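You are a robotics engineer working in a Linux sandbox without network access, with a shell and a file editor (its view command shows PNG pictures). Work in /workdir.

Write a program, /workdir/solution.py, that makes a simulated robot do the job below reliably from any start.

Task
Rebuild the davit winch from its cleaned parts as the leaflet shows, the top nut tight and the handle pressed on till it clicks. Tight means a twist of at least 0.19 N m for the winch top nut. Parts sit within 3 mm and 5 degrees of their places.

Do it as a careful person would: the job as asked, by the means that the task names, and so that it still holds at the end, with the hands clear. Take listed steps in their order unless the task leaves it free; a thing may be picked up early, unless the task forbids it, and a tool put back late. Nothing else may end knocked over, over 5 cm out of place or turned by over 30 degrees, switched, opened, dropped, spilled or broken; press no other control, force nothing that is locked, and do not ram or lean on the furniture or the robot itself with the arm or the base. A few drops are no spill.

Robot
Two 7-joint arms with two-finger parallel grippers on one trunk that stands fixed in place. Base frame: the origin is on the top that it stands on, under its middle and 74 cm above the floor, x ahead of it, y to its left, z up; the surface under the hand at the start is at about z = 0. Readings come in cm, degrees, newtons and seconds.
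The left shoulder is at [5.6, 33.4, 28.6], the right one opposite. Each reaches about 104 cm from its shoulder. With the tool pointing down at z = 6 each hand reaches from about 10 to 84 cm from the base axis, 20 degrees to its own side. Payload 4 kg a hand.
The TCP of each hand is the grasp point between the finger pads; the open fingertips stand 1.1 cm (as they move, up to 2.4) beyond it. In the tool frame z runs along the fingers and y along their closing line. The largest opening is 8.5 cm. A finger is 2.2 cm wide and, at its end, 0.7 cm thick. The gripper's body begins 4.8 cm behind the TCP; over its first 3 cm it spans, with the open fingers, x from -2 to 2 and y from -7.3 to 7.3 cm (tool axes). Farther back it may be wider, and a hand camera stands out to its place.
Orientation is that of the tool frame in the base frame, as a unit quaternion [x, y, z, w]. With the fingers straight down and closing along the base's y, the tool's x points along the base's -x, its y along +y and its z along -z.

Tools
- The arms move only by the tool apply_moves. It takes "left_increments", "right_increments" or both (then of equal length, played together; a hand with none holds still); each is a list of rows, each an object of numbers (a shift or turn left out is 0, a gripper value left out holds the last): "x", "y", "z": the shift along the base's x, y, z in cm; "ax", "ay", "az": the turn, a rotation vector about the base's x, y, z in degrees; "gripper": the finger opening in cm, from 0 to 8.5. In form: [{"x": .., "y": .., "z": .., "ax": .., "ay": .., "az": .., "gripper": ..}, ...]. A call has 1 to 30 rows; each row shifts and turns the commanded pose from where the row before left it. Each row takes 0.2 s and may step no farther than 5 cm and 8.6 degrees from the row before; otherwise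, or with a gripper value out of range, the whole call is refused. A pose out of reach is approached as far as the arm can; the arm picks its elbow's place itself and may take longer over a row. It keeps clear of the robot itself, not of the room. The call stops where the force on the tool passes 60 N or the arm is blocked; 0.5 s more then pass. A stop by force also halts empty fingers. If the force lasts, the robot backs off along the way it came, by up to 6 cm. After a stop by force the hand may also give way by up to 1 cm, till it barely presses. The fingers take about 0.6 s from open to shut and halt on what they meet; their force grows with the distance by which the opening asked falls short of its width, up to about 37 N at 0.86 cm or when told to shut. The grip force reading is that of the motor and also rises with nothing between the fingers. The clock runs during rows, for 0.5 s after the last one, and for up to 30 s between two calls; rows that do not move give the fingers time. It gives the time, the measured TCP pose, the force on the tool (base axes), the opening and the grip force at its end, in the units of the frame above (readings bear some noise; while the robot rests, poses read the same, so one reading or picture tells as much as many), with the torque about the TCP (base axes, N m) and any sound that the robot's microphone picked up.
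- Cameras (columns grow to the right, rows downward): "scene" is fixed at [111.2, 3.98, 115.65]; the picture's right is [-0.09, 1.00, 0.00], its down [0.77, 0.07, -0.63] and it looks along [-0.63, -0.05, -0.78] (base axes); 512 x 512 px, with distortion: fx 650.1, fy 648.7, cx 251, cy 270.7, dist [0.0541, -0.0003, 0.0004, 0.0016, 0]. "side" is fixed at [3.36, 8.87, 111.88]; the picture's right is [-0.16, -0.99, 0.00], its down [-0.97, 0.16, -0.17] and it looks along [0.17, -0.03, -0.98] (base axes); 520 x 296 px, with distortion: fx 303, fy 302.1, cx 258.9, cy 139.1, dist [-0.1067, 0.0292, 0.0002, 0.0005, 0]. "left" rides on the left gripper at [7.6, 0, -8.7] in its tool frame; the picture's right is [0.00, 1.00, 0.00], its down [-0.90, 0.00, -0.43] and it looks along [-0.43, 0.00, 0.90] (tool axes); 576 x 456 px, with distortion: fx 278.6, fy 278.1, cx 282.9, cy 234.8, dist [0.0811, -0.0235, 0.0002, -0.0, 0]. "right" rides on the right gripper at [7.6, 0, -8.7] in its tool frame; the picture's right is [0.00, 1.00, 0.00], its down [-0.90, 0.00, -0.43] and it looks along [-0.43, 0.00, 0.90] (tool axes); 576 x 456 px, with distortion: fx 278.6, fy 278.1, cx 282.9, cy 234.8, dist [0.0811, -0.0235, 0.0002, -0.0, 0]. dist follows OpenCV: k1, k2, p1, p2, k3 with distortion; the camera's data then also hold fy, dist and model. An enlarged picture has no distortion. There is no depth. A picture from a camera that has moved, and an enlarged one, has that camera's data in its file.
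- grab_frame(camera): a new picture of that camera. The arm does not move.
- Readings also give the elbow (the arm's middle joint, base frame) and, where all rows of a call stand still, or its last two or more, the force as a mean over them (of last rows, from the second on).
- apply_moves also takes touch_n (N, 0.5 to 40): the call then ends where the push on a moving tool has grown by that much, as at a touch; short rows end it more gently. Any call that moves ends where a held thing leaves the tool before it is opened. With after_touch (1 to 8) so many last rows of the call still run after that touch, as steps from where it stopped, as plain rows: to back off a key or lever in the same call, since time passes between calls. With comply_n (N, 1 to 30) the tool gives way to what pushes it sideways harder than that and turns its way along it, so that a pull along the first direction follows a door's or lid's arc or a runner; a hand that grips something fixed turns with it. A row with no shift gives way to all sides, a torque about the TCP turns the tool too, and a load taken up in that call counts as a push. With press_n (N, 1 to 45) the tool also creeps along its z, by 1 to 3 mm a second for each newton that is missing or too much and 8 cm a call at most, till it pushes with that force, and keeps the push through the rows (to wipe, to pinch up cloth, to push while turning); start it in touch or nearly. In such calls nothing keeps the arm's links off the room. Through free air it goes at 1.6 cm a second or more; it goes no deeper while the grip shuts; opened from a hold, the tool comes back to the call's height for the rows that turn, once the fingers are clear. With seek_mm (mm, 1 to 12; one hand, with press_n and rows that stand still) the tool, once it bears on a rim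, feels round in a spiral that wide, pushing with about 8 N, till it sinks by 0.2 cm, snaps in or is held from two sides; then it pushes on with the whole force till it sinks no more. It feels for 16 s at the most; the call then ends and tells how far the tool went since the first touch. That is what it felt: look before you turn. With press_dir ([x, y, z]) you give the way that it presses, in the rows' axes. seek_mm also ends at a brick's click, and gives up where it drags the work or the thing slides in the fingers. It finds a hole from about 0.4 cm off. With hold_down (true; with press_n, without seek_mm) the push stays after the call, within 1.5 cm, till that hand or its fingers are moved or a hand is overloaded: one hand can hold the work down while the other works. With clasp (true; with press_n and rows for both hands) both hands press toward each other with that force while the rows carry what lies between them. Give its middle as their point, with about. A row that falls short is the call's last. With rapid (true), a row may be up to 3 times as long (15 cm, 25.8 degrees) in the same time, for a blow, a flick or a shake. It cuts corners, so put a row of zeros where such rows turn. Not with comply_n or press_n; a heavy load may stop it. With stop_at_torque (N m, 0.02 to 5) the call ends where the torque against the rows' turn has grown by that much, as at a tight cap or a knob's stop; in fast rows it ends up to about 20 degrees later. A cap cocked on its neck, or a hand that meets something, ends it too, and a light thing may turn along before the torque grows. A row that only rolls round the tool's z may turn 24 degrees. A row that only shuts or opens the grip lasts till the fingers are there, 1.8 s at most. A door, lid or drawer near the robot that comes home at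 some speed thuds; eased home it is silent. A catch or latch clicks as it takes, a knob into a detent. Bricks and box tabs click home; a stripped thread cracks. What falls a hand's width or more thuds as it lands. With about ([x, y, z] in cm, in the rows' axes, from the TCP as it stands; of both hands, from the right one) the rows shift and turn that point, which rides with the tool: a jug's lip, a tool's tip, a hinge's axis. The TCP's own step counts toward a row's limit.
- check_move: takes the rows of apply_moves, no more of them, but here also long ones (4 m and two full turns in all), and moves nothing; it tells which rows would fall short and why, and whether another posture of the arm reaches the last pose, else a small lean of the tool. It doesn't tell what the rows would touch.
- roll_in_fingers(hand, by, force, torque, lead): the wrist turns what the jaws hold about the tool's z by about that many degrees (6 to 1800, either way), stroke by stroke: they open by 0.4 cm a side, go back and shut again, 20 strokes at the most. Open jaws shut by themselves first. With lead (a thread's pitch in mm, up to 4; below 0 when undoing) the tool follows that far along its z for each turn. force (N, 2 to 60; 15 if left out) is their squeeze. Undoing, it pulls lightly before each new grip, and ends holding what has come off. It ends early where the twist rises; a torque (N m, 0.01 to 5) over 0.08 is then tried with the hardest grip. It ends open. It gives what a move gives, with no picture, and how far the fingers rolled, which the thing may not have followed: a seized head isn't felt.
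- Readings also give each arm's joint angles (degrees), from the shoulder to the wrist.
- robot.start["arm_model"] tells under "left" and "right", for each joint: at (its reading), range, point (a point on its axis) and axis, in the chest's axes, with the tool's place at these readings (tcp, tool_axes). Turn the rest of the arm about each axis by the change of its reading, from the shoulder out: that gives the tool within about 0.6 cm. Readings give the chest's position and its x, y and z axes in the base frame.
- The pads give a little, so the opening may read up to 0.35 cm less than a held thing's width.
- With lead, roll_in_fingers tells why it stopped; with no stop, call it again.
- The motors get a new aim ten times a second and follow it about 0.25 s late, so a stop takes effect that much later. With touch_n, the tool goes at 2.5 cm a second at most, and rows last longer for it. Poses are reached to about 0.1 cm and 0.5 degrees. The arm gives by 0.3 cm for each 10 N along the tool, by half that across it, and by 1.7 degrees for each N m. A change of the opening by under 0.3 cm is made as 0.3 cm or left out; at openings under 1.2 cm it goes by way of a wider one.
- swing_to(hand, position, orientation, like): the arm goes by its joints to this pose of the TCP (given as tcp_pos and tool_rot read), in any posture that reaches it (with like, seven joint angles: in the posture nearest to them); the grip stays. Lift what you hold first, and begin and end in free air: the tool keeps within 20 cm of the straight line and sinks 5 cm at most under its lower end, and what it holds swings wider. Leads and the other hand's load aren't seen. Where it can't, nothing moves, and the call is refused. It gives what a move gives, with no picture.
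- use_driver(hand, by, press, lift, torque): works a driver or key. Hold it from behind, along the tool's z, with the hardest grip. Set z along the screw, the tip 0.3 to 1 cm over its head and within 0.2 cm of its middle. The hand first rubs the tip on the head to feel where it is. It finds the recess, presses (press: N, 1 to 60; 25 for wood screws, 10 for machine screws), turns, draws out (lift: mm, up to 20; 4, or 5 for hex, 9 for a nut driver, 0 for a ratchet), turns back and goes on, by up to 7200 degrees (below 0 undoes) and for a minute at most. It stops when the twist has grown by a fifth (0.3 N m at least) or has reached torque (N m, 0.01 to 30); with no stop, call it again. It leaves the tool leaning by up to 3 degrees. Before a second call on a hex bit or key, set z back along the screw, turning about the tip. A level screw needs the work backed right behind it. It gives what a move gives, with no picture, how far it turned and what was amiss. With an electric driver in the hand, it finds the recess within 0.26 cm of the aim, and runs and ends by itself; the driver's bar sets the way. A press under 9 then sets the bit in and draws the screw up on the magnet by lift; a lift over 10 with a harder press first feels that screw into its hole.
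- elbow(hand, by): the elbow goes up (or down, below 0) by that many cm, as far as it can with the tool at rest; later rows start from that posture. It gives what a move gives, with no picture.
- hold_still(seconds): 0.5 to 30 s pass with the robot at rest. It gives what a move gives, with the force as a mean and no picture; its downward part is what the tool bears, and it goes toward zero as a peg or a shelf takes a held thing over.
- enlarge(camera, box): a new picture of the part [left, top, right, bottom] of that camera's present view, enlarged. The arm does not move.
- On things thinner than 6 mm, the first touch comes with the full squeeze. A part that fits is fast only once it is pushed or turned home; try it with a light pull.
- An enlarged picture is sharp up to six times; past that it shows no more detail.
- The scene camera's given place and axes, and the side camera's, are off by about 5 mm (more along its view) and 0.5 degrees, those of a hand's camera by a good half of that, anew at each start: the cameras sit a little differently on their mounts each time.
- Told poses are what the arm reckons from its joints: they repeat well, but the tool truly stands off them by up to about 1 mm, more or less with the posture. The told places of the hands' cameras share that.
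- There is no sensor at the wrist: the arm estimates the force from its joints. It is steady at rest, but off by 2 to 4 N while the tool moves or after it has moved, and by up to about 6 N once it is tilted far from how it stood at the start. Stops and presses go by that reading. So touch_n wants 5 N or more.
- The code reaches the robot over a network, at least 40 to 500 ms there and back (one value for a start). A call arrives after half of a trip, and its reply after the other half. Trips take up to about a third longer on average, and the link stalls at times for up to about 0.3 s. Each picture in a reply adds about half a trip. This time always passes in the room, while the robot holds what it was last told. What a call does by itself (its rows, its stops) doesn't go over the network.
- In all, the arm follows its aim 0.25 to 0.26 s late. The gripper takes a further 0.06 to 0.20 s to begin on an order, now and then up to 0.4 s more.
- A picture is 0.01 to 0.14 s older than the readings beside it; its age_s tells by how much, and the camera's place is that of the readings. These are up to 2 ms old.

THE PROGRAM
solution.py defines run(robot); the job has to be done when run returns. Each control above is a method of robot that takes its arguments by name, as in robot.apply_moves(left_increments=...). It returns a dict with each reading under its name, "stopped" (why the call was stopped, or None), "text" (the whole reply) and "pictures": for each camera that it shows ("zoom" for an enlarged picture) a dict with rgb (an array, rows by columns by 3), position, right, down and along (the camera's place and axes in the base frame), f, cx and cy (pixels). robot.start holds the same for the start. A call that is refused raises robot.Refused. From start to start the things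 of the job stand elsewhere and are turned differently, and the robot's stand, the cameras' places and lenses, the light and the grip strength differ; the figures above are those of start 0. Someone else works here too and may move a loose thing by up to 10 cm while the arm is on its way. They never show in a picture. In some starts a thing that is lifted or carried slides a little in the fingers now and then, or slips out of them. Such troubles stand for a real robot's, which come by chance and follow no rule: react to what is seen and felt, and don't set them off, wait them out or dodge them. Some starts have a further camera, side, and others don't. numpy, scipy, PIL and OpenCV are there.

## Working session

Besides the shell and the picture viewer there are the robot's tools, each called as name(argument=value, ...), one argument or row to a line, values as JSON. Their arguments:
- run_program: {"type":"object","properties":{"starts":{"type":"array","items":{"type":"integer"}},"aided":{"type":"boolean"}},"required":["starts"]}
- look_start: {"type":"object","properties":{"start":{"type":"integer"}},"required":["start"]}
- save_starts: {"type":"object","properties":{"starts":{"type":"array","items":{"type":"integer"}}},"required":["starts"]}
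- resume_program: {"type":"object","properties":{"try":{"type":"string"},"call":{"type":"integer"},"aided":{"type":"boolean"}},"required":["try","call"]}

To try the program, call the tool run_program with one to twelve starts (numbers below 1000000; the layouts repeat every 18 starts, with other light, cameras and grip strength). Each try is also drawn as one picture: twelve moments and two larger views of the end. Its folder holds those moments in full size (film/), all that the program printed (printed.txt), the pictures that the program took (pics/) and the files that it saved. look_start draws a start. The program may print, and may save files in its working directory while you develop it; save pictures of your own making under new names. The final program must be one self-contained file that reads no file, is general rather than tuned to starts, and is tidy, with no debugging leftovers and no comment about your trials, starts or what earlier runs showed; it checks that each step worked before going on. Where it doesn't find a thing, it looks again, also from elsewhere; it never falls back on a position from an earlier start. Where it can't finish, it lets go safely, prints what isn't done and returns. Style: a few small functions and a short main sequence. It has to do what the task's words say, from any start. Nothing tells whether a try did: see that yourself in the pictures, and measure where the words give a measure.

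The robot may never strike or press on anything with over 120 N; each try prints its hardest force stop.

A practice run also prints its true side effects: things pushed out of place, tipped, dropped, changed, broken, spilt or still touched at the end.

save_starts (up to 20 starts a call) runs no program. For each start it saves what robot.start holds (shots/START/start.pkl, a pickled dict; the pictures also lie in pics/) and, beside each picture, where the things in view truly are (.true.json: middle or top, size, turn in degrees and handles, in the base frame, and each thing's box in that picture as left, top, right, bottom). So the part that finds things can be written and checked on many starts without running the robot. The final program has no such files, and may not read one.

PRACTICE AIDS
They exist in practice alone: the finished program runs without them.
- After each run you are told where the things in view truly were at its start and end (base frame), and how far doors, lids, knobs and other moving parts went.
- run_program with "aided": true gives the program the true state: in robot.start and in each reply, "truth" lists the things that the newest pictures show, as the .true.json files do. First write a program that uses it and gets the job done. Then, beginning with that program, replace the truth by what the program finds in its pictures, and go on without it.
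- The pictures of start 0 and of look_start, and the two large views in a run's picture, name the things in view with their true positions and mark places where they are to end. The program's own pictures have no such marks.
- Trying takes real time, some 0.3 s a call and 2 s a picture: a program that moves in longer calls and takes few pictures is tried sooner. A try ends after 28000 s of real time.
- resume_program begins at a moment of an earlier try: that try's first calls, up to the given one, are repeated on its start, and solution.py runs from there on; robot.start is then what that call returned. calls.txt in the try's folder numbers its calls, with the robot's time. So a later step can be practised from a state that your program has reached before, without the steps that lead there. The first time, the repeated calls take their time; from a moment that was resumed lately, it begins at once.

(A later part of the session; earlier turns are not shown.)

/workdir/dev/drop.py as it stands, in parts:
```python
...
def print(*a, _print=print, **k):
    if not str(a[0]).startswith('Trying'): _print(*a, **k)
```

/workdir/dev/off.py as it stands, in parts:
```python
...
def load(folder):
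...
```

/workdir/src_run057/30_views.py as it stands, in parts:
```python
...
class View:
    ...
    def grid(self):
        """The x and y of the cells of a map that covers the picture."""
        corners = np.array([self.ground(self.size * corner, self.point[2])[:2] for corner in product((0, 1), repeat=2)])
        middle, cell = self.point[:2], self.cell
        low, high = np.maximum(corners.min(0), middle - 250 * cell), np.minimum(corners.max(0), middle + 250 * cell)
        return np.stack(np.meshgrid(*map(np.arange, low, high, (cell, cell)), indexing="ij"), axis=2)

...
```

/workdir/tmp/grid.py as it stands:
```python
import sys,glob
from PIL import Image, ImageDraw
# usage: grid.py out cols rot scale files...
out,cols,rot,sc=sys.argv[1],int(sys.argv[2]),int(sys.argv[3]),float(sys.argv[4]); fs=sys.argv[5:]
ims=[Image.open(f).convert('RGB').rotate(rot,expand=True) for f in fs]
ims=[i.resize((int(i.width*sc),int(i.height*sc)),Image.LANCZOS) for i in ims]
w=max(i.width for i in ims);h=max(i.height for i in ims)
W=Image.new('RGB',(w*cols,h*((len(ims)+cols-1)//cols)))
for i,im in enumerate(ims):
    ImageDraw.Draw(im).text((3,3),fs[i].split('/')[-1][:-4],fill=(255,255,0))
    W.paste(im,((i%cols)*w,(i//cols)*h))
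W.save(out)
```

View /workdir/tmp/a.png

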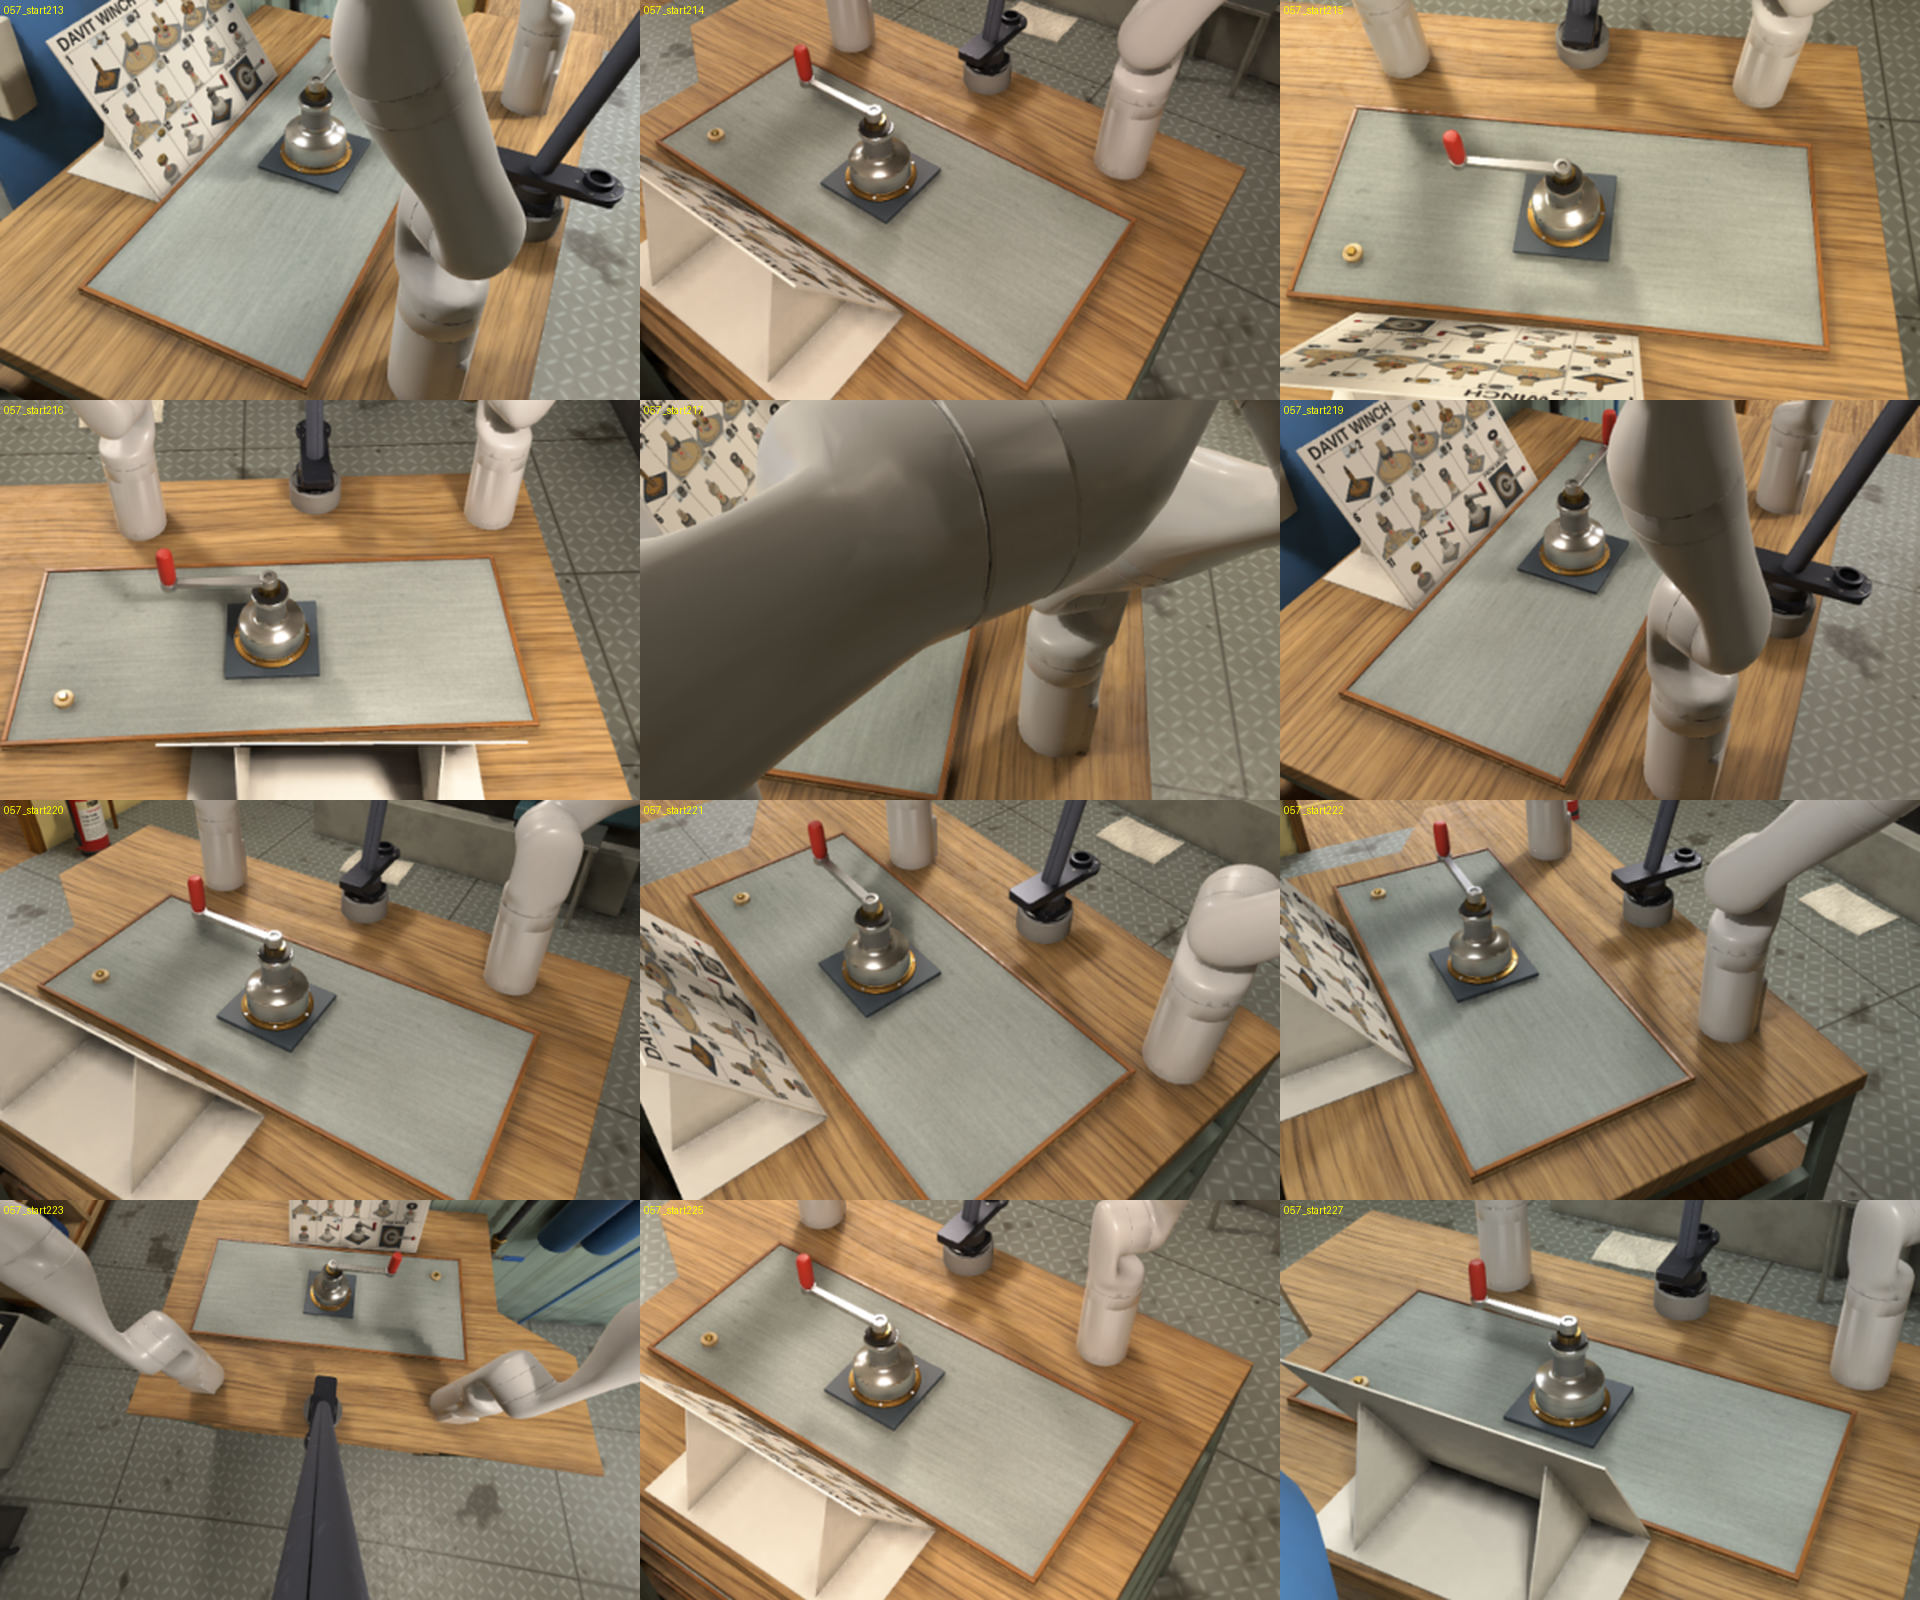

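```bash
cd /workdir && python3 - <<'EOF'
import glob, json, os, numpy as np
fs = sorted(glob.glob('runs/057_start217/pics/*_zoom.json'), key=lambda f: int(os.path.basename(f).split('_')[0]))
keep = []
for f in fs:
    d = json.load(open(f)); v = np.array([35.6, 6.4, 6]) - d['position']; z = v @ d['along']
    u, w = v @ d['right'] / z * d['f'] + d['cx'], v @ d['down'] / z * d['f'] + d['cy']
    if 60 < u < 516 and 40 < w < 416: keep.append(f[:-4] + 'png')
print(len(fs), len(keep), os.path.basename(fs[-1]))
os.system('python3 tmp/grid.py tmp/a.png 6 0 0.55 ' + ' '.join(keep[-18:]))
EOF
```

```text
142 52 913_zoom.json
```

View /workdir/tmp/a.png

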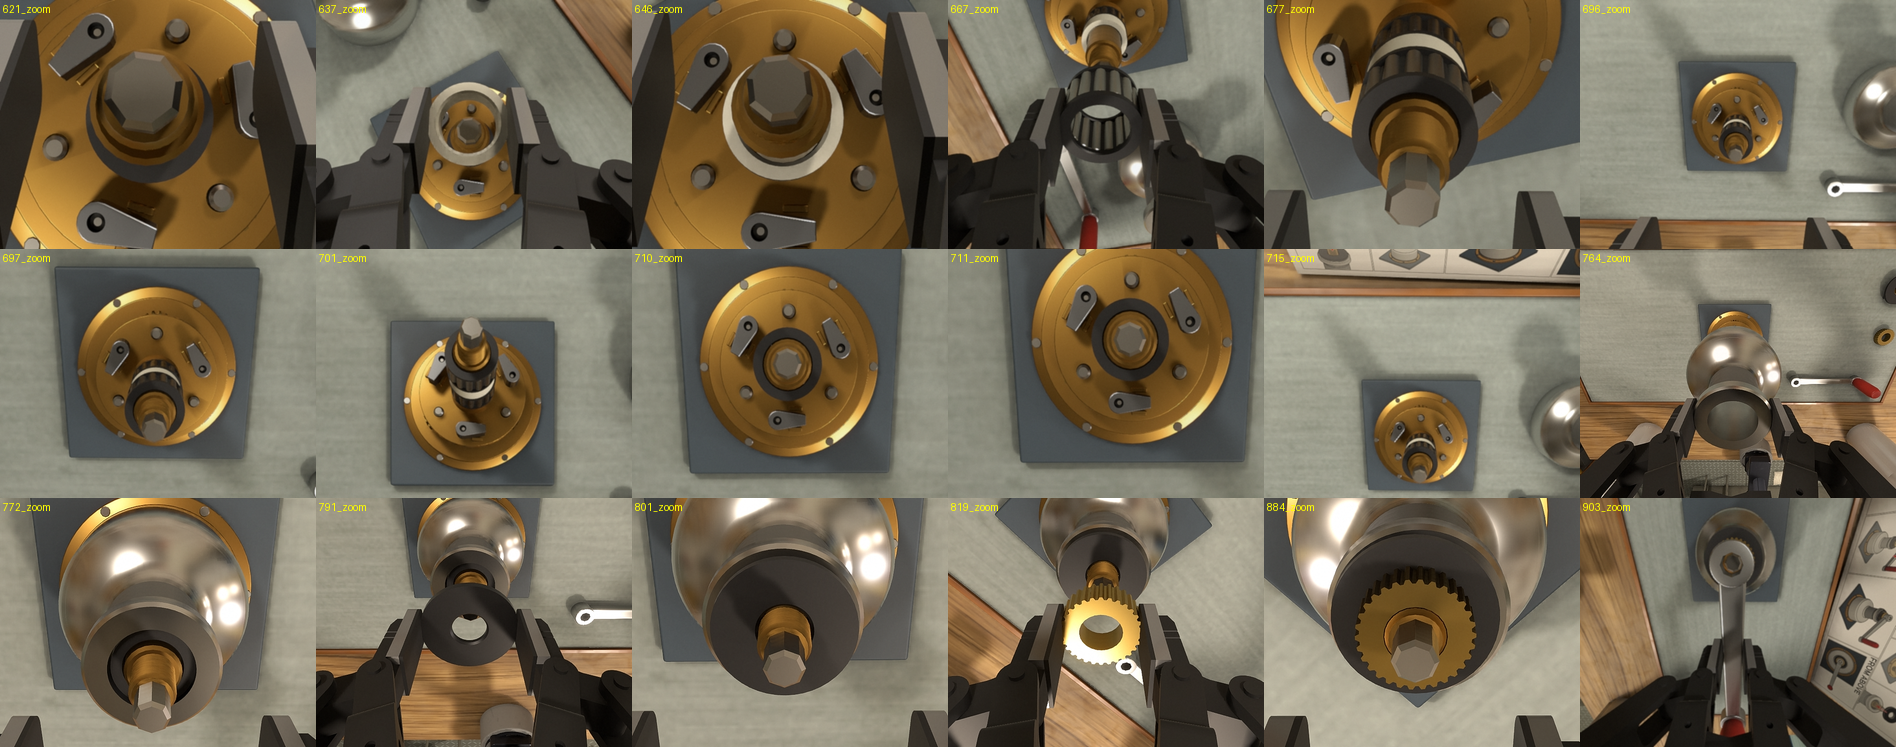

